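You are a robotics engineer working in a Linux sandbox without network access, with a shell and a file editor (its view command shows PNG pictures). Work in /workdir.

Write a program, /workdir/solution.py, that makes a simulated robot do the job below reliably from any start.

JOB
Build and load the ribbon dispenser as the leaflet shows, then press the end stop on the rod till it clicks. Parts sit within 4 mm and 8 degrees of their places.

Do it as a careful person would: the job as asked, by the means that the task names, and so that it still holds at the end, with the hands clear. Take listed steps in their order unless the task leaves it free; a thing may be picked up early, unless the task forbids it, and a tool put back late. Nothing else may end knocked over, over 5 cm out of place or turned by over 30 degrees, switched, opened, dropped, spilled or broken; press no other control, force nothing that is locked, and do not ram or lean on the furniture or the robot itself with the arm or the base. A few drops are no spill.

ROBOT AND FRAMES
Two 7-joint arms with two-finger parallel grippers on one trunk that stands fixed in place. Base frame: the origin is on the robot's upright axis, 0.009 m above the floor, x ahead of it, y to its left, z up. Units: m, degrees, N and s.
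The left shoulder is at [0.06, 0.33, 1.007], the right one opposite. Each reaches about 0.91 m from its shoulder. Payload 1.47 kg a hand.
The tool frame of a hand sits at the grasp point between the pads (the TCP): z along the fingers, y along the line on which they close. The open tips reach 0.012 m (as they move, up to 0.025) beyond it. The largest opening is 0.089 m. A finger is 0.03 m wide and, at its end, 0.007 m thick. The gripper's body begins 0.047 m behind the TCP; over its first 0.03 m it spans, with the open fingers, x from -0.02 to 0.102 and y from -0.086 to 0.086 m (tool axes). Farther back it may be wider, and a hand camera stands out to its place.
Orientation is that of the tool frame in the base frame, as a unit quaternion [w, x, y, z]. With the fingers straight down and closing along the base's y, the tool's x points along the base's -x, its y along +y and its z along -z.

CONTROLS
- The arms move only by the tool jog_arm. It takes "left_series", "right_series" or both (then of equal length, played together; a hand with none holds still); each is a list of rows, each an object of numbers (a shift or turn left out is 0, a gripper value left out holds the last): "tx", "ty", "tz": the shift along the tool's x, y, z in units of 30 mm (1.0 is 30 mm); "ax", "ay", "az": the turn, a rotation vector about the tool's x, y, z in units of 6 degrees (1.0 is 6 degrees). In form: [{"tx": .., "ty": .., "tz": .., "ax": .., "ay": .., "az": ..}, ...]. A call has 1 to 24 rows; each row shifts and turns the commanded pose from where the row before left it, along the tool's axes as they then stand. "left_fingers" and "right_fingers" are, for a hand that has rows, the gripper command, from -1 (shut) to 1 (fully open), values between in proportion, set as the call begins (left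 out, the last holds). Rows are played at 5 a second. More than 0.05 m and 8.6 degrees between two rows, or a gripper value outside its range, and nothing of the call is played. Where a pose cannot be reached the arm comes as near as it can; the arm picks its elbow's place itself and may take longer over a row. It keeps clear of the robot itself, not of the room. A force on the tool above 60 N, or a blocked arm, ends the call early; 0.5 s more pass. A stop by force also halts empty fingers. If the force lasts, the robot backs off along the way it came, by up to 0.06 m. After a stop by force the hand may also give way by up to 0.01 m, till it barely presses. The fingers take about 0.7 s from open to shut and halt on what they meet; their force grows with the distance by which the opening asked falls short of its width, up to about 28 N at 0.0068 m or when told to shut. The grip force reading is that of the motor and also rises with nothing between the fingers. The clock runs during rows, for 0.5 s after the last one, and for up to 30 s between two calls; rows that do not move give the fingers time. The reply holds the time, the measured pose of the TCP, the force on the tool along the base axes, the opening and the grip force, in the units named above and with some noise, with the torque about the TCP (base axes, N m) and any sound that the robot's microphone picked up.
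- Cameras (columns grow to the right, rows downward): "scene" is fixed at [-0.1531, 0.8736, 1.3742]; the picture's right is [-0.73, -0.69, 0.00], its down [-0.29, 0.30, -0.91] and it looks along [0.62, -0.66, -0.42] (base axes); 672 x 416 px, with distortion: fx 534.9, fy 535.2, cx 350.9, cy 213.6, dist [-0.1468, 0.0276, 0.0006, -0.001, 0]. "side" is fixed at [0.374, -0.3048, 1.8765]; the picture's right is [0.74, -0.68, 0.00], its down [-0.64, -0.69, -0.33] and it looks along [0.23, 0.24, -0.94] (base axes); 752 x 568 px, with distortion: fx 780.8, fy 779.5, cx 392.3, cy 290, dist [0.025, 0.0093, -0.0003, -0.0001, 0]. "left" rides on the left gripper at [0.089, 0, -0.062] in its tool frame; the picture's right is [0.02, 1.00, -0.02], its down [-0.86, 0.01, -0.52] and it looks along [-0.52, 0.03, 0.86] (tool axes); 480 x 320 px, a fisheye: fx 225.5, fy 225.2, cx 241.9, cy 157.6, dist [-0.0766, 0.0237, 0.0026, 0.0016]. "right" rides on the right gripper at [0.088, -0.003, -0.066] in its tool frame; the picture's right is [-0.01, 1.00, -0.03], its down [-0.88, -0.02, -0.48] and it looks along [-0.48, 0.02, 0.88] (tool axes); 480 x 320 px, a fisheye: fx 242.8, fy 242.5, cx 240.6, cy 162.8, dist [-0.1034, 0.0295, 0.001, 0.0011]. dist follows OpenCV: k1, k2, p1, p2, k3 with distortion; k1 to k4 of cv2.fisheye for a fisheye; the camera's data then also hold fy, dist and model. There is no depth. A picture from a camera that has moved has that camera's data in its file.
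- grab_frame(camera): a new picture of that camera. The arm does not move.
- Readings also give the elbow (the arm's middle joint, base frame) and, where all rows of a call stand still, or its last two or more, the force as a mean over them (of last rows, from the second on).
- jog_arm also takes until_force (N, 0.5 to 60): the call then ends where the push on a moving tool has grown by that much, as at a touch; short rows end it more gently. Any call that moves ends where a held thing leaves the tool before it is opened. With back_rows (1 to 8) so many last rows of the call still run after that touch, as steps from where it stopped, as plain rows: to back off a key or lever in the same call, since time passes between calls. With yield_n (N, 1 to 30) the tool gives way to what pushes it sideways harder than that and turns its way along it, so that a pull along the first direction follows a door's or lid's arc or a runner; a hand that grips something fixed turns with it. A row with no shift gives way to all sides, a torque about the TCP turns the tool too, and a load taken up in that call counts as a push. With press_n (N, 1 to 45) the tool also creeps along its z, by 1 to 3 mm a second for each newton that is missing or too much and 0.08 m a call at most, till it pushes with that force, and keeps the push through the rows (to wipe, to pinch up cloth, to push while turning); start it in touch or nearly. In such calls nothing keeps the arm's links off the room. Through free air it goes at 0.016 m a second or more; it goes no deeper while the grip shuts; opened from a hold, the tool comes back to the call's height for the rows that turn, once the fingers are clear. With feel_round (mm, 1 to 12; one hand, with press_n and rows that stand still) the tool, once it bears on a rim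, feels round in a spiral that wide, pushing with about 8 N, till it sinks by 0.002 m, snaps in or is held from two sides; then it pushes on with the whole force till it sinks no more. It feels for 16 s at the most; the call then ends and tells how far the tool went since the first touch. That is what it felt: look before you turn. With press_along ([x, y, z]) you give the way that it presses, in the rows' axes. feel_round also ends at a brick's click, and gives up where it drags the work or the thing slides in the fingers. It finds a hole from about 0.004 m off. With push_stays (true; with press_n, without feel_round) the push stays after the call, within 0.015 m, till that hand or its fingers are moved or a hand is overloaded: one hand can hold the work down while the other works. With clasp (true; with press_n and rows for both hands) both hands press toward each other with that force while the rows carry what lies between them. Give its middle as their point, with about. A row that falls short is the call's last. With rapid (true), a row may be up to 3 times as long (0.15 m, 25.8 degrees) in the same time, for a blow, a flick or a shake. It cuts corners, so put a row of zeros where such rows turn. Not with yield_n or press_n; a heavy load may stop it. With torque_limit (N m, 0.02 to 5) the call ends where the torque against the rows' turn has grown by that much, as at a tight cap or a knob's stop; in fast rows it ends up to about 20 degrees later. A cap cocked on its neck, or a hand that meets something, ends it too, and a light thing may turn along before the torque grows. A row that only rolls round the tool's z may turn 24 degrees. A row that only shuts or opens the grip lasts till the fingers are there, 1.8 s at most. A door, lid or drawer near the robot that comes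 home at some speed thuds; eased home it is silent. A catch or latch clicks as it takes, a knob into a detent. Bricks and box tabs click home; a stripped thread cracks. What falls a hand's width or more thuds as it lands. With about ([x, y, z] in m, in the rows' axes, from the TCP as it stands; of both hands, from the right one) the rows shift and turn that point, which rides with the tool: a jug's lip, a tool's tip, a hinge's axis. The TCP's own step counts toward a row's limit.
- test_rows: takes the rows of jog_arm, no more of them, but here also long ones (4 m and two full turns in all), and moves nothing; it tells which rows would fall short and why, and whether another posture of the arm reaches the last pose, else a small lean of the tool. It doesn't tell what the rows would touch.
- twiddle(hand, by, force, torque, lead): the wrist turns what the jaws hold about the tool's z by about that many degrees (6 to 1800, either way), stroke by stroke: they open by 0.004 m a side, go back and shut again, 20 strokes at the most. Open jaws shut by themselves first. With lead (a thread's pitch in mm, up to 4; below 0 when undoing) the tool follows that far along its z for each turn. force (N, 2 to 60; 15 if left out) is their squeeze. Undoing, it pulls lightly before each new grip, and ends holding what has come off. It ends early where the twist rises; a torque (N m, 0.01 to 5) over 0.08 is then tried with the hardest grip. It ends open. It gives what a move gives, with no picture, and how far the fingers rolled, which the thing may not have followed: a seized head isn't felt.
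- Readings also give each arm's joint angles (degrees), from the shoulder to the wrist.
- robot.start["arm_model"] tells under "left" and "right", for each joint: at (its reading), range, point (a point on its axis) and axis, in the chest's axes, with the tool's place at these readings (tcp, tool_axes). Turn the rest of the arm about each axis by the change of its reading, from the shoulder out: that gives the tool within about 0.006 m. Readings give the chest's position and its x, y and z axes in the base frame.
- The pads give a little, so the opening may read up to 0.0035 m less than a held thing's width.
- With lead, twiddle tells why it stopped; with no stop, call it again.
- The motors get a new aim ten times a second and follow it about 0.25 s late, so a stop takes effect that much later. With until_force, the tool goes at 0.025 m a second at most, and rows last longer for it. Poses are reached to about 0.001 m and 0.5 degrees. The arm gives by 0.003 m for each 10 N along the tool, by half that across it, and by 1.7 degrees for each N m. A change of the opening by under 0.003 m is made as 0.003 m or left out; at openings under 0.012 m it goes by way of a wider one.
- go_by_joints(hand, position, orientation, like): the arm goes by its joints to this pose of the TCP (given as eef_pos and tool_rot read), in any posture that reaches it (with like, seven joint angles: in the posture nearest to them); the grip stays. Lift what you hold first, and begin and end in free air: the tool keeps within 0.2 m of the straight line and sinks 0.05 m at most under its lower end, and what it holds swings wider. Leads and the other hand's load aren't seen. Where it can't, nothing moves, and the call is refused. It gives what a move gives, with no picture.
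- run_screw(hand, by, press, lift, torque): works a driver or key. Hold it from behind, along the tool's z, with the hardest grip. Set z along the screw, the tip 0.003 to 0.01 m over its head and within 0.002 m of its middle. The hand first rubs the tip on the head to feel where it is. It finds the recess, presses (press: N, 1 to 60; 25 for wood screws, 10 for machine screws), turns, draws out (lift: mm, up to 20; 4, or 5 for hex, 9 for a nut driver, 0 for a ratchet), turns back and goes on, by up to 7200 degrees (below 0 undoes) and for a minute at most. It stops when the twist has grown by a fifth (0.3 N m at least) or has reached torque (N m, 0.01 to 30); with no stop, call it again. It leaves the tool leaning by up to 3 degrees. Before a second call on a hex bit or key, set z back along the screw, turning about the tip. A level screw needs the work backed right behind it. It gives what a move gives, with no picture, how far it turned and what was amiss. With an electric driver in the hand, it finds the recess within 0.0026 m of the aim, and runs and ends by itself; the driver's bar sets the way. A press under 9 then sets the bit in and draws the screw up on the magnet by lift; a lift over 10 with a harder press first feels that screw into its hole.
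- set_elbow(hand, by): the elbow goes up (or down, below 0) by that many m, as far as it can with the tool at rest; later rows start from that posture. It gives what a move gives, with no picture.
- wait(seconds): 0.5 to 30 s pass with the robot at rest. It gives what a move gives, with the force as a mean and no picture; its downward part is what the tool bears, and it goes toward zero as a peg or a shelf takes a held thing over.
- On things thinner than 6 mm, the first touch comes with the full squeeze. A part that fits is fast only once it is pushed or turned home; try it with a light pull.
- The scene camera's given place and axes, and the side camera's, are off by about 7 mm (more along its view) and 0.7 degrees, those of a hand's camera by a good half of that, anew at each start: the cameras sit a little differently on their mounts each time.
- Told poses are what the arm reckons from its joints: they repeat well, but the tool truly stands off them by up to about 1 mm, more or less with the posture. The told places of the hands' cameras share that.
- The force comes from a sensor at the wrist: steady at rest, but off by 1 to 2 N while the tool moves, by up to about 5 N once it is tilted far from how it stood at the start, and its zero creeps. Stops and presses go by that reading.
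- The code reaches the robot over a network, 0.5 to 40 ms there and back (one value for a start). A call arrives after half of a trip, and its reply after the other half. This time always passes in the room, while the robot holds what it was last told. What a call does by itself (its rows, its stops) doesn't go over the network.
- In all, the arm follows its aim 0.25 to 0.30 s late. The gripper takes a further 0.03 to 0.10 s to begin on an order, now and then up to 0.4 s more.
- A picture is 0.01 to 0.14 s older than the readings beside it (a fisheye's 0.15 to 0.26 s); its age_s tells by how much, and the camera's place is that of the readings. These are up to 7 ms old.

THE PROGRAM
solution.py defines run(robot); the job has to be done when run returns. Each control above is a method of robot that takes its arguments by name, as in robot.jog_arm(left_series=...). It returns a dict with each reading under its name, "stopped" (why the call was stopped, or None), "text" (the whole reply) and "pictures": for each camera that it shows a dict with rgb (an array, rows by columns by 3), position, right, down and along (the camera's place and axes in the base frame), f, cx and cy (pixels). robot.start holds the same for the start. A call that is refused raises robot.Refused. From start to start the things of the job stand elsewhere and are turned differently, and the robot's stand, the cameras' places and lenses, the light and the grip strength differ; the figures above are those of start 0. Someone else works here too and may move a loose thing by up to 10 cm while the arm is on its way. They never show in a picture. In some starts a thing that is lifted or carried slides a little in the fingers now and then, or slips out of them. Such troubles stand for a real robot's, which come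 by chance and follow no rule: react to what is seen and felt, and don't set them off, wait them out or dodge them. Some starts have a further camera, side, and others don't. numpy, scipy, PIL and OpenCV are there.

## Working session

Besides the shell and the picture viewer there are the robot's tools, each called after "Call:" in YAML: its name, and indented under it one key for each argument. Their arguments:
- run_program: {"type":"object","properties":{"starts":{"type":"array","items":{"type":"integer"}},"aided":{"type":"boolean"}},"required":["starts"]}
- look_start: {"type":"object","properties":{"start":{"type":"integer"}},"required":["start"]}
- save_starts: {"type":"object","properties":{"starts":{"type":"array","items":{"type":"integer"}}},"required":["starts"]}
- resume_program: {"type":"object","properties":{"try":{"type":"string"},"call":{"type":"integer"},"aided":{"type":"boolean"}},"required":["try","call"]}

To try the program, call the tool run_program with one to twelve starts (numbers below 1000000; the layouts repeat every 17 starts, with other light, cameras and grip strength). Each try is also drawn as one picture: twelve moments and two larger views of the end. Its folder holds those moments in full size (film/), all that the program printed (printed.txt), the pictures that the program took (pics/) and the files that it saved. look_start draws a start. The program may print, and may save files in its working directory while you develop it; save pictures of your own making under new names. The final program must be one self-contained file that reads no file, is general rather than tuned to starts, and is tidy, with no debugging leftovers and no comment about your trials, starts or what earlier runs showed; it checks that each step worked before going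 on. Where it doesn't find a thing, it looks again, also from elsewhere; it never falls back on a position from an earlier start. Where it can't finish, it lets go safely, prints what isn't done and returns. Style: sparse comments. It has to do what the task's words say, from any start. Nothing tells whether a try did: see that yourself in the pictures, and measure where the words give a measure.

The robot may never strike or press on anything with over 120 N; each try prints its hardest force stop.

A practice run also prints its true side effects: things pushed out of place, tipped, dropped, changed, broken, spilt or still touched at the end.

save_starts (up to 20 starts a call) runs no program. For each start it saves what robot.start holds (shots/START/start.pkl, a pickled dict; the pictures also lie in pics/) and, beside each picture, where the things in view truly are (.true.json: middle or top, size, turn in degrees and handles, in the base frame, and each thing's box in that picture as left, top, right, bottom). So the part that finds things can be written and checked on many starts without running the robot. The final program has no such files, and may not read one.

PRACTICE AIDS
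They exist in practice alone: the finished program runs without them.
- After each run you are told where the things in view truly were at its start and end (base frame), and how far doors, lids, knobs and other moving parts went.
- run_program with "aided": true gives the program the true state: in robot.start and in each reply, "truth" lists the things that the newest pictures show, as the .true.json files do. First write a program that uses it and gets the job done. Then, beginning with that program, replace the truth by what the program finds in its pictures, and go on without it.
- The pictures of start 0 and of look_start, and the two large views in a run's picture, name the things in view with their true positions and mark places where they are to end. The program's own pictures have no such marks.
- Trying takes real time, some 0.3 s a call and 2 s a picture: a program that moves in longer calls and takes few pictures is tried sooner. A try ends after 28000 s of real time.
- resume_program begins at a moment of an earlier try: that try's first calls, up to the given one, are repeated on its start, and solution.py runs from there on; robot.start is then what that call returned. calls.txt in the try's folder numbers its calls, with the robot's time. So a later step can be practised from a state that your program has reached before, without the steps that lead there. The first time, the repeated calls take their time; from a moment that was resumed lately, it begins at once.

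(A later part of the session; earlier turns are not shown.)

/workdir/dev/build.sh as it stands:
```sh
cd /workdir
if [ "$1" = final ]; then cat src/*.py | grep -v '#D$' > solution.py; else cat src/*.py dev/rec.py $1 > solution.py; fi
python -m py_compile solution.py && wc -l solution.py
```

View /workdir/runs/027_start76/film.png

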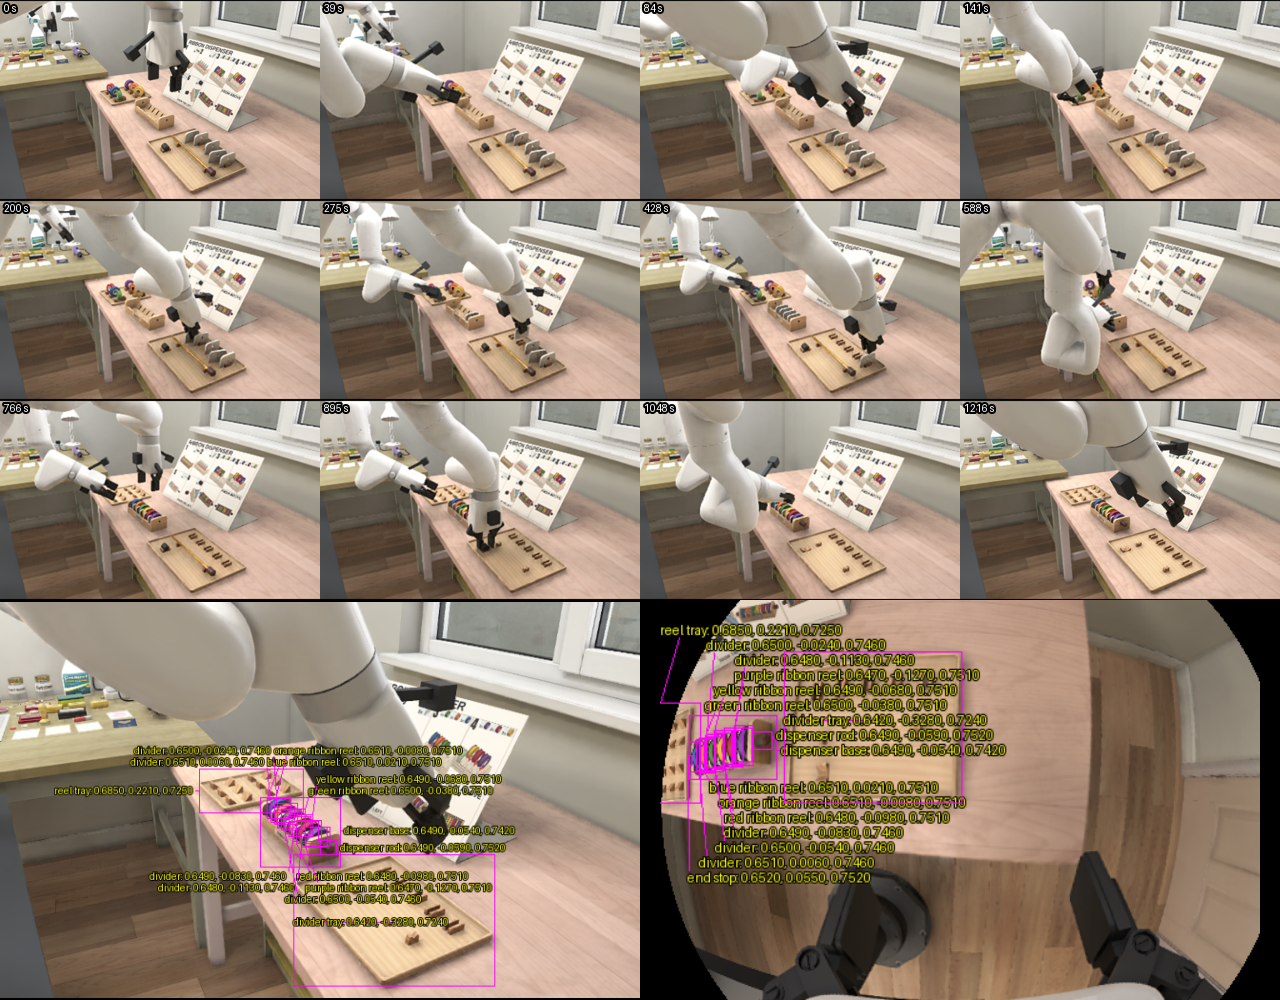

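```bash
cd /workdir && bash dev/build.sh final && cp solution.py /tmp/final_v1.py && sed -n 1,420p solution.py
```

```text
2109 solution.py
"""Build and load the ribbon dispenser that the leaflet shows.

Lengths are in mm, angles in degrees, and poses are 4 x 4 matrices in the base frame.
"""
import collections
import contextlib
import functools
import itertools

import cv2
import numpy as np
from scipy import fft
from scipy.optimize import least_squares, linear_sum_assignment
from scipy.spatial.transform import Rotation

inv, norm = np.linalg.inv, np.linalg.norm
UP = np.array([0.0, 0.0, 1.0])


class Trouble(Exception):
    """A step did not work."""


# ---------------------------------------------------------------- geometry

def frame(origin=(0, 0, 0), axes=np.eye(3)):
    pose = np.eye(4)
    pose[:3, :3], pose[:3, 3] = axes[:3, :3], origin
    return pose


def shift(x=0.0, y=0.0, z=0.0):
    return frame((x, y, z))


def turn(axis, angle):
    i, j = {'x': (1, 2), 'y': (2, 0), 'z': (0, 1)}[axis]
    c, s = np.cos(np.radians(angle)), np.sin(np.radians(angle))
    pose = np.eye(4)
    pose[i, i], pose[i, j], pose[j, i], pose[j, j] = c, -s, s, c
    return pose


def motion(six):
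    return frame(six[:3], cv2.Rodrigues(np.radians(six[3:6]))[0])


def six_of(pose):
    return np.r_[pose[:3, 3], Rotation.from_matrix(pose[:3, :3]).as_rotvec(degrees=True)]


def apply(pose, points):
    return np.asarray(points, float) @ pose[:3, :3].T + pose[:3, 3]


def unit(vectors):
    return vectors / (norm(vectors, axis=-1, keepdims=True) + 1e-12)


def wrap(angle, period=360):
    return (angle + period / 2) % period - period / 2


def heading(vector):
    return np.degrees(np.arctan2(vector[1], vector[0]))


def grid(*ranges):
    return np.stack(np.meshgrid(*ranges, indexing='ij'), -1).reshape(-1, len(ranges)).astype(float)


def spots(x, y, z):
    return grid(*(np.linspace(*ends, 9) if isinstance(ends, tuple) else [ends] for ends in (x, y, z)))


def span(reach, step):
    return np.arange(-int(reach / step), int(reach / step) + 1) * step


# ---------------------------------------------------------------- shapes
# Each part's x axis runs along the rod toward the knob. Sizes are nominal and get scaled.

FLOOR = 4.2
AXLE = 39.1
PITCH = 31.0
SLOTS, BAYS = np.arange(2, -3, -1) * PITCH, np.arange(-2.5, 3) * PITCH
BASE_END = 99.3
DIVIDER_FOOT, DIVIDER_TOP = -27.2, 14.3
REEL_RADIUS = 25.8
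ROD_TIP, KNOB_START, KNOB_END = -114.5, 95.5, 116.0
STOP_END = 10.2
ROD_SEAT, STOP_SEAT = BASE_END - KNOB_START, -BASE_END - STOP_END - 1


def oblong(y0, y1, z0, z1):
    return np.array([(y0, z0), (y1, z0), (y1, z1), (y0, z1)], float)


def arc(radius, y=0.0, z=0.0, start=0, end=345):
    angles = np.radians(np.arange(start, end + 1, 15))
    return np.c_[y + radius * np.cos(angles), z + radius * np.sin(angles)]


def arch(half, foot, top, radius):
    return np.r_[[(-half, foot), (half, foot)], arc(radius, half - radius, top - radius, 0, 90),
                 arc(radius, radius - half, top - radius, 90, 180)]


class Shape:
    """Convex prisms, with samples (point, tangent, two normals, smooth) of their edges."""

    def __init__(self, step, bore=0.0):
        self.step, self.bore, self.firsts = step, bore, []
        self.edges, self.planes, self.corners = np.zeros((0, 13)), np.zeros((0, 4)), np.zeros((0, 3))

    def line(self, a, b, first, second, smooth=False):
        a, b = np.array(a, float), np.array(b, float)
        count = max(1, round(norm(b - a) / self.step))
        points = a + np.outer((np.arange(count) + 0.5) / count, b - a)
        rest = np.tile(np.r_[unit(b - a), first, second, smooth], (count, 1))
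        self.edges = np.r_[self.edges, np.c_[points, rest]]
        return self

    def mark(self, outline, x, facing):
        for a, b in zip(outline, np.roll(outline, -1, 0)):
            self.line((x, *a), (x, *b), (facing, 0, 0), (facing, 0, 0))
        return self

    def prism(self, outline, x0, x1, caps=True, sides=True):
        following = np.roll(outline, -1, 0)
        normals = unit((following - outline)[:, ::-1] * (1, -1))
        normals *= np.sign(normals[0] @ (outline[0] - outline.mean(0)))
        walls = np.c_[np.zeros(len(outline)), normals, (normals * outline).sum(1)]
        self.firsts.append(len(self.planes))
        self.planes = np.r_[self.planes, walls, [(-1, 0, 0, -x0), (1, 0, 0, x1)]]
        self.corners = np.r_[self.corners, [(x, *a) for x in (x0, x1) for a in outline]]
        for a, b, wall, before in zip(outline, following, walls[:, :3], np.roll(walls[:, :3], 1, 0)):
            if caps:
                self.line((x0, *a), (x0, *b), wall, (-1, 0, 0))
                self.line((x1, *a), (x1, *b), wall, (1, 0, 0))
            if sides:
                self.line((x0, *a), (x1, *a), wall, before, wall @ before > 0.9)
        return self

    def reach(self):
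        return norm(self.corners, axis=1).max()

    def skin(self):
        return self.edges[::1 + len(self.edges) // 150, :3]

    def flesh(self):
        """Points well inside, where the part shows its colour."""
        low, high = self.corners.min(0), self.corners.max(0)
        points = grid(*(span(reach, 5) for reach in np.maximum(-low, high)))
        return points[(self.distance(points) < -2.5) & (norm(points[:, 1:], axis=1) >= self.bore)]

    def blocks(self, points, eye):
        room = self.planes[:, 3] - 0.3 - points @ self.planes[:, :3].T
        rate = (eye - points) @ self.planes[:, :3].T + 1e-9
        enter = np.maximum.reduceat(np.where(rate < 0, room / rate, 0), self.firsts, 1)
        leave = np.minimum.reduceat(np.where(rate > 0, room / rate, 1), self.firsts, 1)
        return (enter < leave).any(1)

    def distance(self, points):
        beyond = points @ self.planes[:, :3].T - self.planes[:, 3]
        return np.maximum.reduceat(beyond, self.firsts, 1).min(1)


def base_shape():
    shape, inner = Shape(4), 89.8
    for side in (-1, 1):
        shape.prism(arch(35.5, 1.5, 55.5, 12), *sorted((side * inner, side * BASE_END)))
        shape.mark(arc(4.4, 0, AXLE)[::2], side * BASE_END, side)
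        shape.mark(arc(4.4, 0, AXLE)[::2], side * inner, -side)
        shape.prism(oblong(side * 31, side * 35.3, 1.5, 30.3), -inner, inner, caps=False)
        wedge = np.array([(11, 13), (27, 28.1), (31, 28.1), (31, 13)]) * (side, 1)
        for bay in range(-3, 3):
            ends = bay * PITCH + 3, (bay + 1) * PITCH - 3
            shape.prism(wedge, *ends, caps=False, sides=False)
            for x in ends:
                if abs(x) < 2.5 * PITCH:
                    shape.line((x, *wedge[0]), (x, *wedge[1]), UP, UP)
    return shape.prism(oblong(-31, 31, 1.5, 12), -inner, inner, caps=False, sides=False)


def reel_shape():
    shape, rim = Shape(1.5, bore=17).prism(arc(23.9), -7.7, 7.7, caps=False), arc(REEL_RADIUS)
    shape.step = 4
    for side in (-1, 1):
        shape.prism(rim, *sorted((side * 7.7, side * 8.7)), caps=False, sides=False).mark(arc(14), side * 8.7, side)
        for a, b in zip(rim, np.roll(rim, -1, 0)):
            shape.line((side * 8.7, *a), (side * 8.7, *b), (1, 0, 0), (-1, 0, 0))
    return shape


def rod_shape():
    shape = Shape(1.3).prism(arc(10.3), KNOB_START, KNOB_END).prism(arc(1.5)[::2], ROD_TIP, ROD_TIP + 0.5, sides=False)
    shape.step = 3
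    return shape.prism(arc(3.6), ROD_TIP + 3, KNOB_START, caps=False)


def tray_shape(x, y):
    shape = Shape(8)
    for side in (-1, 1):
        shape.prism(oblong(side * y, side * (y - 3.8), 1, 12), -x, x, caps=False)
        shape.prism(oblong(-y, y, 1, 12), *sorted((side * x, side * (x - 3.8))), sides=False)
    return shape.prism(oblong(-y, y, 0, FLOOR), 1 - x, x - 1, caps=False, sides=False)


def reel_tray_shape():
    shape, chock = tray_shape(91.2, 105.7), np.array([(9.5, FLOOR), (25.5, 20), (29, 20), (29, FLOOR)])
    for x, y, side in grid((-52.5, 0, 52.5), (-53, 53), (-1, 1)):
        shape.prism(chock * (side, 1) + (y, 0), x - 11.5, x + 11.5)
    return shape


def parts_tray_shape():
    shape = tray_shape(134.3, 105.7)
    for x, side in grid(span(86, 43), (-1, 1)):
        shape.prism(oblong(-76, -48, FLOOR, 18), *sorted((x + side * 3.5, x + side * 8.5)))
    for x, y, half, inner, outer, top in ((-83, 15, 4, 4, 11, 20), (65, 15, 4, 4, 11, 20), (65, 67, 9.5, 10, 14.5, 10)):
        for side in (-1, 1):
            shape.prism(oblong(y + side * inner, y + side * outer, FLOOR, top), x - half, x + half)
    return shape


@functools.cache
def gripper_shape(opening):
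    shape, tip = Shape(5), tip_reach(opening)
    for side in (-1, 1):
        links = [(0, tip - 45), (22, tip - 45), (42, -70), (10 - opening / 2, -70)]
        for outline, half in ((oblong(0, 7, tip - 45, tip), 15), (oblong(7, 13, tip - 45, tip - 7), 9), (links, 18)):
            shape.prism(np.add(outline, (opening / 2, 0)) * (side, 1), -half, half)
    return shape.prism(oblong(-60, 60, -200, -66), -35, 38)


def fingertips_shape():
    """The open fingers' outline as their own camera sees it."""
    shape = Shape(1.5)
    for side in (-1, 1):
        shape.prism(oblong(side * 46, side * 50, -20, 8), -12, 12, caps=False, sides=False)
        rim = np.array([(15, 51.4, -5), (15, 51.4, 10), (15, 44.4, 10), (-15, 44.4, 10), (-15, 44.4, -24)]) * (1, side, 1)
        for a, b in zip(rim, rim[1:]):
            shape.line(a, b, (1, 0, 0), (1, 0, 0))
    return shape


def tip_reach(opening):
    return np.interp(opening, (0, 15, 30, 50, 70, 89), (24.4, 25.4, 25, 23, 19, 12.5))


BASE = base_shape()
DIVIDER = Shape(3, bore=8).prism(arch(29.3, DIVIDER_FOOT, DIVIDER_TOP, 11.6), -3, 3)
DIVIDER.mark(arc(5.2)[::2], -3, -1).mark(arc(5.2)[::2], 3, 1)
REEL = reel_shape()
ROD = rod_shape()
STOP = Shape(2.5).prism(arc(10.6), -STOP_END, STOP_END)
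TRAYS = reel_tray_shape(), parts_tray_shape()
FINGERTIPS = fingertips_shape()
LOAD = Shape(50).prism(oblong(-28, 28, 12, 52), -89, 89)


class Body:
    def __init__(self, shape=None, pose=np.eye(4), scale=1.0, name=''):
        self.shape, self.pose, self.scale, self.name = shape, pose, scale, name
        self.rating, self.way_known, self.lost = 0.0, False, False

    @property
    def centre(self):
        return self.pose[:3, 3]

    @property
    def axis(self):
        return self.pose[:3, 0]

    @property
    def has_fallen(self):
        return abs(self.axis[2]) > 0.4

    def at(self, pose):
        return Body(self.shape, pose, self.scale, self.name)

    def outer(self, points):
        return apply(self.pose, np.multiply(points, self.scale))

    def inner(self, points):
        return (points - self.centre) @ self.pose[:3, :3] / self.scale

    def blocks(self, points, eye):
        points, eye = self.inner(points), self.inner(eye)
        near = eye @ eye - (unit(points - eye) @ eye) ** 2 < self.shape.reach ** 2
        if near.any():
            near[near] = self.shape.blocks(points[near], eye)
        return near

    def distance(self, points):
        return self.shape.distance(self.inner(points)) * self.scale


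# ---------------------------------------------------------------- cameras

HUES = {'red': 357, 'orange': 25, 'yellow': 48, 'green': 115, 'blue': 215, 'purple': 285}


def sample(image, pixels, mode=cv2.INTER_LINEAR):
    return cv2.remap(image, np.asarray(pixels, np.float32), None, mode)


def blur(image, sigma):
    return cv2.GaussianBlur(image, (0, 0), sigma)


def step_up(value, width):
    return 0.5 + 0.5 * np.tanh(value / width)


def edge_field(image, faint):
    """Thin edges as doubled-angle vectors whose length levels off above the slope `faint`."""
    gx, gy = (cv2.Sobel(image, cv2.CV_32F, *order, scale=0.125) for order in ((1, 0), (0, 1)))
    field = np.dstack([(gx * gx - gy * gy).mean(2), (2 * gx * gy).mean(2)])
    power = norm(field, axis=2)
    angle = np.arctan2(field[..., 1], field[..., 0]) / 2
    across = np.dstack([np.cos(angle), np.sin(angle)])
    pixels = np.dstack(np.indices(power.shape)[::-1])
    crest = (power >= sample(power, pixels + across)) & (power >= sample(power, pixels - across))
    return field * (crest / (power + faint ** 2))[..., None].astype(np.float32)


class Camera(Body):
    """The pose is the camera's offset from where it is told to sit."""
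    white, wood = np.ones(3, np.float32), 0.3


class Shot:
    def __init__(self, picture, camera, grippers):
        self.picture, self.camera, self.grippers, self.play = picture, camera, grippers, Body()
        u, _, vt = np.linalg.svd(np.c_[picture['right'], picture['down'], picture['along']])
        self.told = frame(np.multiply(picture['position'], 1000), u @ vt)
        self.focal = np.array([picture['f'], picture['fy']])
        self.middle = np.array([picture['cx'], picture['cy']])
        self.lens = np.r_[np.asarray(picture['dist'])[::-1], 1]
        self.rgb = np.ascontiguousarray(picture['rgb'], np.uint8)
        self.image = blur(self.rgb.astype(np.float32), 0.6)
        radius = norm(np.dstack(np.indices(self.rgb.shape[:2])[::-1]) - self.middle, axis=2)
        lit = np.percentile(radius[self.image.max(2) > 25], 99.8) - 4
        self.valid = np.pad((radius < lit)[3:-3, 3:-3], 3).astype(np.float32)
        self.level = float(np.median(self.image[radius < 150])) + 1
        self.faint = 0.025 * self.level
        self.edges = edge_field(self.image, self.faint) * self.valid[..., None]
        self.soft_edges = blur(self.edges, 1.5) * 3.5

    @property
    def pose(self):
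        return self.told @ self.camera.pose @ self.play.pose

    def project(self, points):
        local = apply(inv(self.pose), points)
        radius = np.hypot(local[..., 0], local[..., 1]) + 1e-9
        angle = np.arctan2(radius, local[..., 2])
        bent = angle * np.polyval(self.lens, np.minimum(angle, 1.4) ** 2)
        return local[..., :2] * (bent / radius)[..., None] * self.focal + self.middle

    def linearise(self, points):
        pixels = self.project(points[:, None] + np.eye(4, 3) * 0.1)
        return pixels[:, 3], (pixels[:, :3] - pixels[:, 3:]) * 10

    def rays(self, pixels):
        """Directions in the camera's own axes."""
        plane = (pixels - self.middle) / self.focal
        angles = np.linspace(0, 1.4, 500)
        angle = np.interp(norm(plane, axis=-1), angles * np.polyval(self.lens, angles ** 2), angles)[..., None]
        return np.concatenate([unit(plane) * np.sin(angle), np.cos(angle)], -1)

    def sees(self, points, bodies=()):
        column, row = np.clip(self.project(points), 0, np.array(self.valid.shape[::-1]) - 1).astype(int).T
        seen, eye = self.valid[row, column] > 0, self.pose[:3, 3]
        for body in (*self.grippers, *bodies):
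            seen[seen] = ~body.blocks(points[seen], eye)
        return seen

    def tones(self, pixels):
        """Hue, saturation and brightness against the picture's median, with the cast taken out."""
        hsv = cv2.cvtColor(sample(self.image, pixels) / self.camera.white / self.level, cv2.COLOR_RGB2HSV)
        return np.moveaxis(hsv, 2, 0)

    def tint(self, name, pixels):
        """How much the pixels look like the named part, from 0 to 1."""
        (hue, saturation, value), wood = self.tones(pixels), self.camera.wood
        if name == 'divider':
            return step_up(0.65 * wood - saturation, 0.25 * wood) * step_up(value - 0.55, 0.15)
        if name == 'stop':
            return step_up(0.1 + 0.6 * wood - saturation, 0.12) * step_up(0.65 - value, 0.15)
        if name == 'knob':
            return step_up(saturation - 0.15, 0.1) * step_up(0.8 - value, 0.15) * np.exp(-(wrap(hue - 11) / 27) ** 4)
        wanted = HUES.get(name, 40)
        width, least = (16, wood + 0.13) if 10 < wanted < 60 else (20, 0.35) if name == 'red' else (45, 0.15)
        return np.exp(-(wrap(hue - wanted) / width) ** 4) * step_up(saturation - least, 0.1)

    def outline(self, body, others):
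        """Points and tangents of the body's edges that are in view."""
        edges = body.shape.edges
        toward = unit(body.inner(self.pose[:3, 3]) - edges[:, :3])
        first, second = ((toward * edges[:, k:k + 3]).sum(1) for k in (6, 9))
        facing = (np.maximum(first, second) > 0.06) | (first == -second)
        edges = edges[np.where(edges[:, 12] > 0, first * second < 0, facing)]
        points = body.outer(edges[:, :3])
        seen = self.sees(points, [body, *others])
        return points[seen], edges[seen, 3:6] @ body.pose[:3, :3].T


def tie_points(shots):
    """Features that two pictures share: the pairs of shots and the pairs of rays."""
    sift = cv2.SIFT_create(contrastThreshold=0.012, enable_precise_upscale=True)
    features = []
    for shot in shots:
        keys, codes = sift.detectAndCompute(cv2.cvtColor(shot.rgb, cv2.COLOR_RGB2GRAY), None)
        rays = shot.rays(np.array([key.pt for key in keys]))
```

```bash
cd /workdir && sed -n 420,950p solution.py
```

```text
        rays = shot.rays(np.array([key.pt for key in keys]))
        keep = shot.sees(apply(shot.pose, rays * 250)) & np.array([key.size < 12 for key in keys])
        features.append((rays[keep], np.sqrt(codes / codes.sum(1, keepdims=True))[keep]))
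    pairs, rays = [], []
    for i, j in itertools.combinations(range(len(shots)), 2):
        if min(len(features[i][0]), len(features[j][0])) < 2:
            continue
        for best, second in cv2.BFMatcher().knnMatch(features[i][1], features[j][1], k=2):
            if best.distance < 0.75 * second.distance:
                pairs.append((i, j))
                rays.append((features[i][0][best.queryIdx], features[j][0][best.trainIdx]))
    return np.array(pairs), np.array(rays)


def intersect(shots, pairs, rays):
    """Where each pair of rays meets, by how many pixels it misses, and whether that tells much."""
    poses = np.array([shot.pose for shot in shots])[pairs]
    a, b = np.einsum('nkij,nkj->kni', poses[..., :3, :3], rays)
    baseline, normal = poses[:, 1, :3, 3] - poses[:, 0, :3, 3], np.cross(a, b)
    levers = np.cross(baseline, [b, a])
    depths = (levers * normal).sum(2) / ((normal ** 2).sum(1) + 1e-12)
    miss = (normal * baseline).sum(1) / np.sqrt((levers ** 2).sum((0, 2)) + 1e-9) * shots[0].focal[0]
    return poses[:, 0, :3, 3] + a * depths[0, :, None], miss, (depths.min(0) > 130) & (depths.max(0) < 4000)


def sight_fingers(shots):
    """One camera's first picture, its hand's grasp point, and where the fingers show that point to be."""
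    mean = Shot({**shots[0].picture, 'rgb': np.mean([shot.rgb for shot in shots], 0)}, shots[0].camera, [])
    tool = min(shots[0].grippers, key=lambda gripper: norm(gripper.centre - mean.pose[:3, 3]))
    match = best_of([fit(Body(FINGERTIPS, tool.pose @ frame(start)), (5, 5, 5, 0, 0, 0.5), [mean])
                     for start in grid(span(6, 6), span(6, 6), span(6, 6))])
    return mean, tool.centre, apply(inv(mean.pose), match.centre)


def calibrate(shots, cameras):
    """Find how the cameras sit on their mounts; returns the points that were seen twice."""
    pairs, rays = tie_points(shots)
    sightings = [sight_fingers([shot for shot in shots if shot.camera is camera]) for camera in cameras]
    bodies = [*cameras, *(shot.play for shot in shots)]
    spreads = np.array([(3, 3, 6, 0.35, 0.35, 0.35)] * len(cameras) + [(0.7, 0.7, 0.7, 0.08, 0.08, 0.08)] * len(shots))

    def misses(offsets, keep):
        for body, spread, six in zip(bodies, spreads, offsets.reshape(-1, 6)):
            body.pose = motion(six * spread)
        miss = intersect(shots, pairs[keep], rays[keep])[1]
        strays = np.ravel([apply(shot.pose, seen) - told for shot, told, seen in sightings])
        return np.r_[np.sign(miss) * np.sqrt(np.log1p((miss / limit * 6) ** 2)), 10 * strays, offsets]

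    offsets = np.zeros(spreads.size)
    for limit, count in ((9, 6 * len(cameras)), (2.5, spreads.size)):
        _, miss, sound = intersect(shots, pairs, rays)
        offsets[:count] = least_squares(misses, offsets[:count], args=(sound & (abs(miss) < limit),), max_nfev=14).x
    points, miss, sound = intersect(shots, pairs, rays)
    return points[sound & (abs(miss) < 0.8)]


# ---------------------------------------------------------------- fitting shapes to pictures

def image_normals(tangents, slopes):
    return unit(np.einsum('ni,nij->nj', tangents, slopes))[:, ::-1] * (1, -1)


def nearest_edges(shot, pixels, normals, reach):
    """Distance along each normal to the likeliest edge, and how clear that edge is."""
    steps = span(2 * reach + 2, 0.5)
    across = pixels[:, None] + steps[:, None] * normals[:, None]
    along = (normals[:, ::-1] * (1, -1))[:, None]
    strip = sum(sample(shot.image, across + k * along, cv2.INTER_CUBIC) for k in (-1, 0, 1)) / 3
    slope = np.sqrt(((strip[:, 2:] - strip[:, :-2]) ** 2).mean(2))
    before, here, after, steps = slope[:, :-2], slope[:, 1:-1], slope[:, 2:], steps[2:-2]
    clear = (here >= before) * (here > after) * here ** 2 / (here ** 2 + shot.faint ** 2)
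    best = np.arange(len(pixels)), np.argmax(clear * here ** 0.25 * np.exp(-0.5 * (steps / reach) ** 2), 1)
    between = 0.25 * (after - before)[best] / np.maximum((2 * here - before - after)[best], 1e-6)
    return steps[best[1]] + np.clip(between, -0.25, 0.25), clear[best]


def adjust(freedom, shots, others=(), reaches=(2, 2, 1.5, 1, 1, 1)):
    """Move bodies onto the edges in the pictures; returns each one's share of edges found.

    `freedom` gives each body's, camera's or shot's expected error: shifts, turns, percent of size.
    """
    slots = {body: slice(7 * k, 7 * k + 7) for k, body in enumerate(freedom)}
    spread = np.concatenate([np.r_[errors, 0][:7] for errors in freedom.values()]).astype(float)
    parts = [body for body in freedom if body.shape]
    total = np.zeros(len(spread))
    for reach in reaches:
        matrix, vector = np.eye(len(spread)), -total
        tally = {part: np.array([0.0, 10.0]) for part in parts}
        for shot, part in itertools.product(shots, parts):
            points, tangents = shot.outline(part, {*parts, *others} - {part})
            if len(points) < 3:
                continue
            pixels, slopes = shot.linearise(points)
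            normals = image_normals(tangents, slopes)
            miss, clear = nearest_edges(shot, pixels, normals, reach)
            gain = np.einsum('nij,nj->ni', slopes, normals)
            rows = np.zeros((len(points), len(spread)))
            for body, pose, sign in ((part, part.pose, 1), (shot.camera, shot.pose, -1), (shot.play, shot.pose, -1)):
                if body in slots:
                    lever, push = (points - pose[:3, 3]) @ pose[:3, :3], sign * gain @ pose[:3, :3]
                    rows[:, slots[body]] = np.c_[push, np.radians(np.cross(lever, push)), (lever * push).sum(1) / 100]
            rows *= spread
            weighted = rows.T * clear / (1 + (miss / reach) ** 2) ** 2
            matrix, vector = matrix + weighted @ rows, vector + weighted @ miss
            tally[part] += clear @ np.exp(-miss ** 2), len(miss)
        step = np.linalg.solve(matrix, vector)
        total += step
        for body, slot in slots.items():
            change = (step * spread)[slot]
            body.pose, body.scale = body.pose @ motion(change), body.scale * (1 + change[6] / 100)
    return [found / count for found, count in tally.values()]


def patches(body):
    """The body's coloured portions: the name of each one's look, and points within it."""
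    if body.shape is ROD:
        knob = ROD.flesh[:, 0] > KNOB_START
        return [('rod', body.outer(ROD.flesh[~knob])), ('knob', body.outer(ROD.flesh[knob]))]
    return [(body.name, body.outer(body.shape.flesh))] if body.shape in (DIVIDER, REEL, STOP) else []


def patches_in_view(body, shot, others):
    for name, points in patches(body):
        points = points[::1 + len(points) // 50]
        points = points[shot.sees(points, others)]
        if len(points):
            yield name, points


def tint_of(body, shots, others):
    tints = [shot.tint(name, shot.project(points[None]))[0]
             for shot in shots for name, points in patches_in_view(body, shot, others)]
    return np.concatenate([[0], *tints]).mean()


def scatter(body, spread, shots, others, count=500):
    """Try many small moves of the body and keep the one that suits the pictures best."""
    moves = np.random.default_rng(0).uniform(-1, 1, (count, 6)) * spread[:6]
    moves[0] = 0
    poses = np.c_[Rotation.from_rotvec(moves[:, 3:], degrees=True).as_matrix() - np.eye(3), moves[:, :3, None]]
    changes = (body.pose[:3, :3] @ poses).reshape(count, 12)

    def moved(shot, points):
        pixels, slopes = shot.linearise(points)
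        levers = np.c_[body.inner(points) * body.scale, np.ones(len(points))]
        flows = np.einsum('nij,nk->iknj', slopes, levers).reshape(12, -1)
        return pixels + (changes @ flows).reshape(count, -1, 2), slopes

    edges, tints = [np.zeros((count, 1))], [np.zeros((count, 1))]
    for shot in shots:
        points, tangents = shot.outline(body, others)
        if len(points):
            stride = 1 + len(points) // 150
            pixels, slopes = moved(shot, points[::stride])
            x, y = image_normals(tangents[::stride], slopes).T
            field = sample(shot.soft_edges, pixels)
            edges.append(field[..., 0] * (x * x - y * y) + field[..., 1] * 2 * x * y)
        tints += [shot.tint(name, moved(shot, points)[0]) for name, points in patches_in_view(body, shot, others)]
    scores = np.hstack(edges).mean(1) + np.hstack(tints).mean(1)
    body.pose, body.rating = body.pose @ motion(moves[np.argmax(scores)]), scores.max()
    return body


def best_views(point, shots, count=6):
    seeing = [shot for shot in shots if shot.sees(point[None])[0]]
    return sorted(seeing, key=lambda shot: norm(shot.pose[:3, 3] - point))[:count]


def fit(body, spread, shots, others=()):
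    """A copy of the body moved onto the pictures, with a rating of the match from 0 to 1."""
    others = [other for other in others if other is not body and norm(other.centre - body.centre) < 200]
    body, spread = body.at(body.pose), np.array(spread, float)
    for share in (1, 0.4):
        scatter(body, spread * share, shots, others)
    body.rating = adjust({body: spread}, shots, others)[0]
    if patches(body):
        body.rating *= min(1.0, 0.4 + tint_of(body, shots, others))
    return body


def best_of(bodies):
    return max(bodies, key=lambda body: body.rating)


def tumble(body, shots, others, is_possible):
    """The best match near the body's place in any attitude, rated down for that freedom."""
    others = [other for other in others if other.distance(body.centre[None])[0] < 50]
    spins = range(0, 360, 30) if body.shape is DIVIDER else [0]
    tries = [body.at(frame(body.centre) @ turn('z', yaw) @ turn('y', lean) @ turn('x', spin) @ frame(-body.shape.flesh.mean(0)))
             for lean, last, step in ((0, 180, 30), (25, 360, 30), (50, 360, 45), (75, 360, 120))
             for yaw in range(0, last, step) for spin in spins]
    for reach, keep in ((12, 24), (8, 6)):
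        tries = [scatter(guess, np.repeat((reach, 15), 3), shots, others) for guess in tries]
        tries = sorted(tries, key=lambda guess: -guess.rating - is_possible(guess))[:keep]
    loose = 5, 5, 5, 10, 10, 10
    best = best_of([fit(fit(guess, loose, shots, others), loose, shots, others) for guess in tries])
    best.rating *= 0.9
    return best


class Layers:
    """What several pictures agree on in level planes above the table."""
    CELL = 2.0

    def __init__(self, shots, around=None, least=0.3):
        middle, self.size = ((640, 0), (288, 768)) if around is None else (around[:2], (192, 192))
        self.corner = middle - np.multiply(self.size, self.CELL / 2)
        self.shots, self.cache, self.strokes = shots, {}, {}
        for shot in shots:
            rows, columns = np.nonzero(norm(shot.edges, axis=2) > least)
            pixels, doubled = np.c_[columns, rows], shot.edges[rows, columns] @ (1, 1j)
            tangent = 0.5j * np.sqrt(doubled / abs(doubled))
            half = np.c_[tangent.real, tangent.imag]
            self.strokes[shot] = shot.rays(np.array([pixels - half, pixels + half])) @ shot.pose[:3, :3].T, abs(doubled)

    def cells(self, points):
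        return ((points[..., :2] - self.corner) / self.CELL)[..., ::-1]

    def cover(self, shot, height):
        """Each cell's pixel in the picture, and the picture's weight there."""
        coarse = grid(*(np.arange(1.5, size, 4) for size in self.size)) * self.CELL + self.corner
        points = np.c_[coarse, np.full(len(coarse), height)]
        weight = shot.sees(points) * (300 / np.maximum(norm(points - shot.pose[:3, 3], axis=1), 280)) ** 3
        planes = np.c_[shot.project(points), weight].reshape(self.size[0] // 4, -1, 3).astype(np.float32)
        planes = cv2.resize(planes, self.size[::-1])
        return planes[..., :2], planes[..., 2]

    def edge_map(self, shot, height):
        (rays, strength), eye = self.strokes[shot], shot.pose[:3, 3]
        a, b = (eye[:2] + rays[..., :2] * (height - eye[2]) / np.minimum(rays[..., 2:], -0.01) - self.corner) / self.CELL
        cells, stroke = np.round((a + b) / 2).astype(int), (b - a) @ (1, 1j)
        inside = ((cells >= 0) & (cells < self.size)).all(1)
        field = np.zeros(self.size, np.complex64)
        np.add.at(field, tuple(cells[inside].T), (strength * stroke ** 2 / (abs(stroke) + 1e-9))[inside])
        return blur(field.view(np.float32).reshape(*self.size, 2), 0.9).view(np.complex64)[..., 0] * 2

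    def spectrum(self, name, height):
        if (name, height) not in self.cache:
            total, weights = 0.0, 0.5
            for shot in self.shots:
                pixels, weight = self.cover(shot, height)
                layer = self.edge_map(shot, height) if name == 'edges' else np.sqrt(shot.tint(name, pixels))
                total, weights = total + layer * weight, weights + weight
            self.cache[name, height] = fft.fft2((total / weights) ** (1 if name == 'edges' else 3))
        return self.cache[name, height]

    def candidates(self, body, yaws, count):
        """The likeliest places for a body that keeps its height and attitude."""
        edges, up = body.shape.edges, body.pose[2, :3]
        first, second = edges[:, 6:9] @ up, edges[:, 9:12] @ up
        edges = edges[(abs(edges[:, 3:6] @ up) < 0.75)
                      & np.where(edges[:, 12] > 0, first * second < 0, (np.maximum(first, second) > 0.6) | (edges[:, 6] * edges[:, 9] < 0))]
        groups = [('edges', body.outer(edges[:, :3]), (edges[:, 3:6] @ body.pose[:2, :3].T @ (1, 1j)) ** 2, 4)]
        groups += [(name, points, np.ones(len(points)), 12) for name, points in patches(body)]
        best, best_yaw = np.full(self.size, -np.inf), np.zeros(self.size)
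        for yaw in yaws:
            spin, product = np.exp(1j * np.radians(yaw)), 0.0
            for name, points, weights, thickness in groups:
                cells = np.round((points - body.centre)[:, :2] @ (1, 1j) * spin / self.CELL)
                levels = np.round((points[:, 2] - body.centre[2]) / thickness) * thickness + round(body.centre[2])
                for height in np.unique(levels):
                    kernel, here = np.zeros(self.size, np.complex64), levels == height
                    np.add.at(kernel, (cells.real[here].astype(int), cells.imag[here].astype(int)),
                              weights[here] * (spin ** 2 if name == 'edges' else 1) / len(points))
                    product = product + self.spectrum(name, height) * fft.fft2(kernel).conj()
            score = fft.ifft2(product).real
            best_yaw[score > best], best = yaw, np.maximum(best, score)
        found = []
        for _ in range(count):
            cell = np.unravel_index(np.argmax(best), self.size)
            place = shift(*(self.corner + np.array(cell) * self.CELL), body.centre[2])
            found.append(body.at(place @ turn('z', best_yaw[cell]) @ frame(axes=body.pose)))
            found[-1].rating = best[cell]
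            for point in np.vstack([place[:3, 3], *(points for _, points in patches(found[-1]))]):
                cv2.circle(best, self.cells(point).astype(int).tolist(), 5, -1.0, -1)
        return found


# ---------------------------------------------------------------- the scene

SHAPES = {'base': BASE, 'divider': DIVIDER, 'rod': ROD, 'stop': STOP, **dict.fromkeys(HUES, REEL)}
STANDING = {BASE: ([0], 3), DIVIDER: ([31.7, AXLE], 6), REEL: ([30, AXLE], 12),
            ROD: ([18, 9, AXLE], 1.5), STOP: ([15, AXLE], 20)}
SPREAD = {BASE: (4, 4, 1, 0, 0, 2), DIVIDER: (2, 4, 5, 1, 2, 5), REEL: (4, 4, 5, 0, 4, 12),
          ROD: (6, 3, 7, 0, 4, 1.5), STOP: (4, 4, 6, 0, 5, 30)}
TOLERANCE = {DIVIDER: ((6.5, 6.5, 3.5), 8), REEL: ((6, 5, 6), 10), ROD: ((6, 4, 4), 3), STOP: ((9, 5, 5), 20)}
GOOD, SURE = 0.45, 0.58


class Scene:
    """Where the table, the leaflet and the things are."""

    def __init__(self, cloud, shots):
        x, y, z = cloud.T
        low = (abs(x - 630) < 190) & (abs(y) < 650) & (abs(z - 730) < 130)
        if low.sum() < 10:
            raise Trouble('the table was not found')
        self.table, self.parts = np.percentile(z[low], 25) - 3, []
        layers = Layers(shots)
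        self.base = self.largest(layers, BASE, (4, 4, 6, 0, 0, 2, 3), (0.95, 1, 1.05))
        self.table, self.scale, self.base.name = self.base.centre[2], self.base.scale, 'base'
        self.trays = [self.largest(layers, shape, (4, 4, 1, 0, 0, 2, 1), [self.scale]) for shape in TRAYS]
        self.leaflet = self.find_leaflet(cloud)
        self.page = leaflet_frame(self.leaflet, self.table)
        self.front, self.room = self.find_room(Layers(shots, least=0.85))

    @property
    def bodies(self):
        return [self.base, *self.trays, *self.parts]

    @property
    def fitted(self):
        return [part for part in self.parts if (abs(self.offset(part, 0)) < (126, 7, 7)).all()]

    def hiding(self, shape):
        """What may stand between a camera and a part of this shape."""
        return self.bodies + [Body(LOAD, self.base.pose, self.scale)] * (shape is ROD)

    def gaps(self, points, *without):
        """The distances from the points to the table and to each thing near them."""
        near = [body for body in self.bodies if norm(points - body.centre, axis=1).min() < body.shape.reach + 40]
        return np.array([points[:, 2].min() - self.table]
                        + [body.distance(points).min() for body in near if body not in without])

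    def clearance(self, points, moving):
        return min(self.gaps(points, *self.with_load(moving))[1:], default=40.0)

    def with_load(self, body):
        return [body, *self.fitted] if body is self.base else [body]

    def update(self, body, pose):
        change = pose @ inv(body.pose)
        for moved in self.with_load(body):
            moved.pose = change @ moved.pose

    def seat(self, along, base_pose=None):
        """A pose on the rod's line."""
        return (self.base.pose if base_pose is None else base_pose) @ shift(along * self.scale, 0, AXLE * self.scale)

    def named(self, name):
        return [part for part in self.parts if part.name == name]

    def offset(self, part, along):
        return apply(inv(self.seat(along)), part.centre)

    def is_seated(self, part, along):
        within, askew = TOLERANCE[part.shape]
        return (abs(self.offset(part, along)) < within).all() and abs(part.axis @ self.base.axis) > np.cos(np.radians(askew))

    def is_threaded(self, part):
        """Whether this is the rod, with some of its shaft in the base."""
        shaft = apply(inv(self.seat(0)), part.outer(spots((ROD_TIP, KNOB_START), 0, 0)))
        return part.shape is ROD and part.axis @ self.base.axis > 0.97 and (abs(shaft) < (BASE_END, 6, 6)).all(1).any()

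    def match(self, body, spread, shots, others):
        """Fit a thing to the pictures, allowing for how little shows of a loaded base and of a threaded rod."""
        def is_deep():
            return body.shape is ROD and body.axis @ self.base.axis > 0.97 and (abs(self.offset(body, 0)) < (60, 14, 14)).all()

        others = [other for other in others if other is not body]
        if not is_deep():
            body = fit(body, spread, shots, others)
        if is_deep():
            along = max(self.offset(body, 0)[0] / self.scale, ROD_SEAT)
            body = fit(body.at(self.seat(along)), (5, 0.7, 0.7, 0, 0.1, 0.1), shots, others)
            body.rating *= 1.5
        if body.shape is BASE:
            body.rating *= 1 + len(self.fitted) / 45
        return body

    def largest(self, layers, shape, spread, scales):
        found = []
        for scale in scales:
            for guess in layers.candidates(Body(shape, shift(z=self.table), scale), range(0, 180, 3), 2):
                shots = best_views(guess.centre, layers.shots)
                found.append(best_of([fit(guess.at(guess.pose @ turn('z', flip)), spread, shots) for flip in (0, 180)]))
                found[-1].rating *= guess.rating
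        return best_of(found)

    def find_leaflet(self, cloud):
        """The points of the plane that leans back behind the work."""
        points = cloud[(abs(cloud[:, 0] - 980) < 250) & (abs(cloud[:, 2] - self.table - 170) < 150)]
        points, best = points[abs(points[:, 1]) < 750], cloud[:0]
        for a, b, c in np.random.default_rng(0).choice(points, (400, 3)) if len(points) else ():
            normal = unit(np.cross(b - a, c - a))
            near = points[abs((points - a) @ normal) < 4]
            if abs(normal[0]) > 0.4 and len(near) > len(best):
                best = near
        if len(best) < 12:
            raise Trouble('the leaflet was not found')
        return best

    def find_room(self, layers):
        """The table's front edge, and a lookup of how far a point is from it and from things not of the job."""
        field = fft.ifft2(layers.spectrum('edges', round(self.table))).astype(np.complex64)
        corners = np.vstack([body.outer(body.shape.corners) for body in self.bodies])
        (_, right), (back, left) = corners[:, :2].min(0), corners[:, :2].max(0)
        y, lines = np.arange(right, left, 4), grid(np.arange(360, 700, 2), span(0.4, 0.005))
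        lines = lines[(lines[:, :1] + lines[:, 1:] * corners[:, 1] < corners[:, 0] + 5).all(1)]
        spots = np.dstack(np.broadcast_arrays(lines[:, :1] + lines[:, 1:] * y, y))
        front, slope = lines[np.argmin(sample(field.real.copy(), layers.cells(spots)).mean(1))]
        x, y = np.indices(layers.size) * layers.CELL + layers.corner[:, None, None]
        free = (blur(abs(field), 2) < 0.22).astype(np.uint8)
        for body in self.bodies:
            outline = body.outer(body.shape.corners + 25 * np.sign(body.shape.corners))
            cv2.fillConvexPoly(free, cv2.convexHull(layers.cells(outline).astype(np.int32)), 1)
        free &= (x > front + slope * y + 10) & (x < back) & (y > right) & (y < left)
        room = cv2.distanceTransform(free, cv2.DIST_L2, 5) * layers.CELL
        return (slope, front), lambda points: sample(room, layers.cells(points)[None])[0]

    def learn_colours(self, shots):
        """Take each camera's white from the leaflet's paper and its wood colour from the trays."""
        floor = np.vstack([tray.outer(grid(span(75, 15), span(90, 15), [6])) for tray in self.trays])
        for camera in {shot.camera for shot in shots}:
            own = [shot for shot in shots if shot.camera is camera]
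            paper = np.vstack([sample(cv2.dilate(shot.image, np.ones((7, 7))), shot.project(self.leaflet[None]))[0]
                               [shot.sees(self.leaflet)] for shot in own])
            if len(paper):
                camera.white = np.median(paper / paper.mean(1, keepdims=True), 0)
            wood = np.hstack([shot.tones(shot.project(floor[None]))[1, 0, shot.sees(floor)] for shot in own])
            camera.wood = max(0.18, float(np.median(wood)))

    def is_on_table(self, body):
        across, _, before = apply(inv(self.page), body.centre)
        return (body.centre[0] > np.polyval(self.front, body.centre[1]) and (before > 12 or abs(across) > 300)
                and body.outer(body.shape.corners)[:, 2].min() > self.table - 6)

    def search(self, name, layers, lost=()):
        """The best match for the named thing that overlaps nothing known."""
        shape = SHAPES[name]
        others = [body for body in self.hiding(shape) if body not in lost]
        solid = [body for body in others if body.shape is not LOAD and (shape is not ROD or body in self.trays)]
        likely = [body for body in lost if body.name == name]
        likely += [body.at(self.seat(ROD_SEAT)) for body in likely if shape is ROD]
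        matches = [self.match(body, SPREAD[shape], best_views(body.centre, layers.shots), others) for body in likely]
        heights, step = STANDING[shape]
        stances = [(shift(z=height * self.scale), np.arange(0, 360 if shape is ROD else 180, step), SPREAD[shape])
                   for height in heights[:None if lost else 1]]
        tips_over = shape in (DIVIDER, REEL, STOP)
        if tips_over:
            stances += [(shift(z=height + shape.corners[:, 0].max()) @ turn('y', 90),
                         range(0, 360, 12) if shape is DIVIDER else [0], (6, 4, 4, 6, 12, 12))
                        for height in ((3, 20, 40, 60) if lost else [3])]
        alike = [body.centre for body in others if body.name == name]
        for pose, yaws, spread in stances:
            guesses = layers.candidates(Body(shape, shift(z=self.table) @ pose, self.scale, name), yaws, len(alike) + 7)
            guesses = [guess for guess in guesses if self.is_on_table(guess)
                       and all(norm((guess.centre - centre)[:2]) > 8 for centre in alike)][:4]
            for guess in guesses:
                if guess.rating > 0.6 * guesses[0].rating:
                    shots = best_views(guess.centre, layers.shots)
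                    matches += [self.match(guess.at(guess.pose @ turn('z', spin)), spread, shots, others)
                                for spin in ((0, 60, 120) if shape is STOP else [0])]
        kept = distinct(filter(self.is_on_table, matches), solid)
        if tips_over and kept and kept[0].rating < SURE:
            doubtful = [(match, best_views(match.centre, layers.shots, 3)) for match in kept]
            doubtful.sort(key=lambda pair: -pair[0].rating - tint_of(*pair, []))
            matches += [tumble(match, shots, others, self.is_on_table) for match, shots in doubtful[:3]]
            kept = distinct(filter(self.is_on_table, matches), solid)
        return kept[0] if kept else Body(shape, self.trays[shape is not REEL].pose, self.scale, name)


def distinct(matches, others):
    kept = []
    for match in sorted(matches, key=lambda match: -match.rating):
        flesh = match.outer(match.shape.flesh)
        if all((other.distance(flesh) < -1).mean() < 0.2 for other in others + kept):
            kept.append(match)
    return kept


def leaflet_frame(points, table):
    """Origin on the lower edge, x to the reader's right, y up the page, z toward the reader."""
    middle = np.percentile(points, (2, 98), axis=0).mean(0)
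    normal = np.linalg.svd(points - points.mean(0), full_matrices=False)[2][2]
    normal *= -np.sign(normal[0])
    right = unit(np.cross(UP, normal))
    up = np.cross(normal, right)
    middle -= normal * (normal @ (middle - points.mean(0)))
    return frame(middle + up * (table - middle[2]) / up[2], np.c_[right, up, normal])


def name_hues(hues):
    _, columns = linear_sum_assignment(wrap(np.subtract.outer(hues, list(HUES.values()))) ** 2)
    return [list(HUES)[column] for column in columns]


def mean_hue(hues, weights):
    return np.angle((weights * np.exp(1j * np.radians(hues))).sum(-1), deg=True)


def read_order(page, shots):
    """The reels' colours from left to right, and whether the leaflet's drawings agree on them."""
    points = apply(page, grid(np.arange(0, 300, 1.5), span(330, 1.5), [0])[:, (1, 0, 2)])
    total, weights = 0.0, 1e-9
    for shot in best_views(apply(page, (100, 100, 0)), shots):
        way = points - shot.pose[:3, 3]
        weight = (shot.sees(points) * (way @ page[:3, 2] * 300 / (way ** 2).sum(1)) ** 6).reshape(200, -1, 1)
        picture = sample(shot.rgb, shot.project(points).reshape(200, -1, 2)) / shot.camera.white
        total, weights = total + picture * weight, weights + weight
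    mosaic = cv2.GaussianBlur((total / weights).astype(np.float32), (0, 0), 0.8, sigmaY=2)
    hue, saturation, _ = cv2.split(cv2.cvtColor(mosaic, cv2.COLOR_RGB2HSV))

    # The reels in the view from above, in the finished view and in the two loading steps.
    slots = np.arange(6)
    drawings = np.array([np.c_[(slots - 2.5) * 11.1, 0 * slots], np.c_[slots * 11.3 - 131, 21 - slots * 1.7],
                         np.c_[slots % 3 * 15.8 + slots // 3 * 100 - 120, 143 - slots % 3 * 4.2]]) / 1.5
    anchors = grid(np.arange(hue.shape[1]), np.arange(20, 80))
    spots = np.vstack([anchors[:, None] + drawings.reshape(-1, 2) * size for size in (0.94, 0.97, 1, 1.03, 1.06)])
    score = np.zeros(len(spots))
    for wanted in HUES.values():
        look = np.exp(-(wrap(hue - wanted) / (40 if 100 < wanted < 300 else 16)) ** 2) * np.minimum(saturation, 0.6)
        seen = np.vstack([sample(look, some) for some in np.split(spots, 5)])
        score += seen.reshape(-1, 3, 6).sum(1).max(1)
    hues, strengths, _ = cv2.split(cv2.cvtColor(sample(mosaic, spots[np.argmax(score)].reshape(3, 6, 2)), cv2.COLOR_RGB2HSV))
    order = name_hues(mean_hue(hues.T, strengths.T))
    return order, sum(name_hues(row) == order for row in hues) >= 2


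def contrast(body, shots, facing, dark, light, others):
    """By what share the points `dark` on a face are darker than `light`; None if it is not in view."""
    total = weights = 0.0
    points = body.outer(np.vstack([dark, light]))
    for shot in shots:
        way = body.inner(shot.pose[:3, 3]) - dark.mean(0)
        if unit(way) @ facing > 0.35 and norm(way) < 400 and shot.sees(points, others).mean() > 0.95:
            value = sample(shot.image, shot.project(points[None]))[0].mean(1)
            weight = (way @ facing / (way @ way)) ** 4
            total += weight * (1 - value[:len(dark)].mean() / value[len(dark):].mean())
            weights += weight
    return total / weights if weights else None
```

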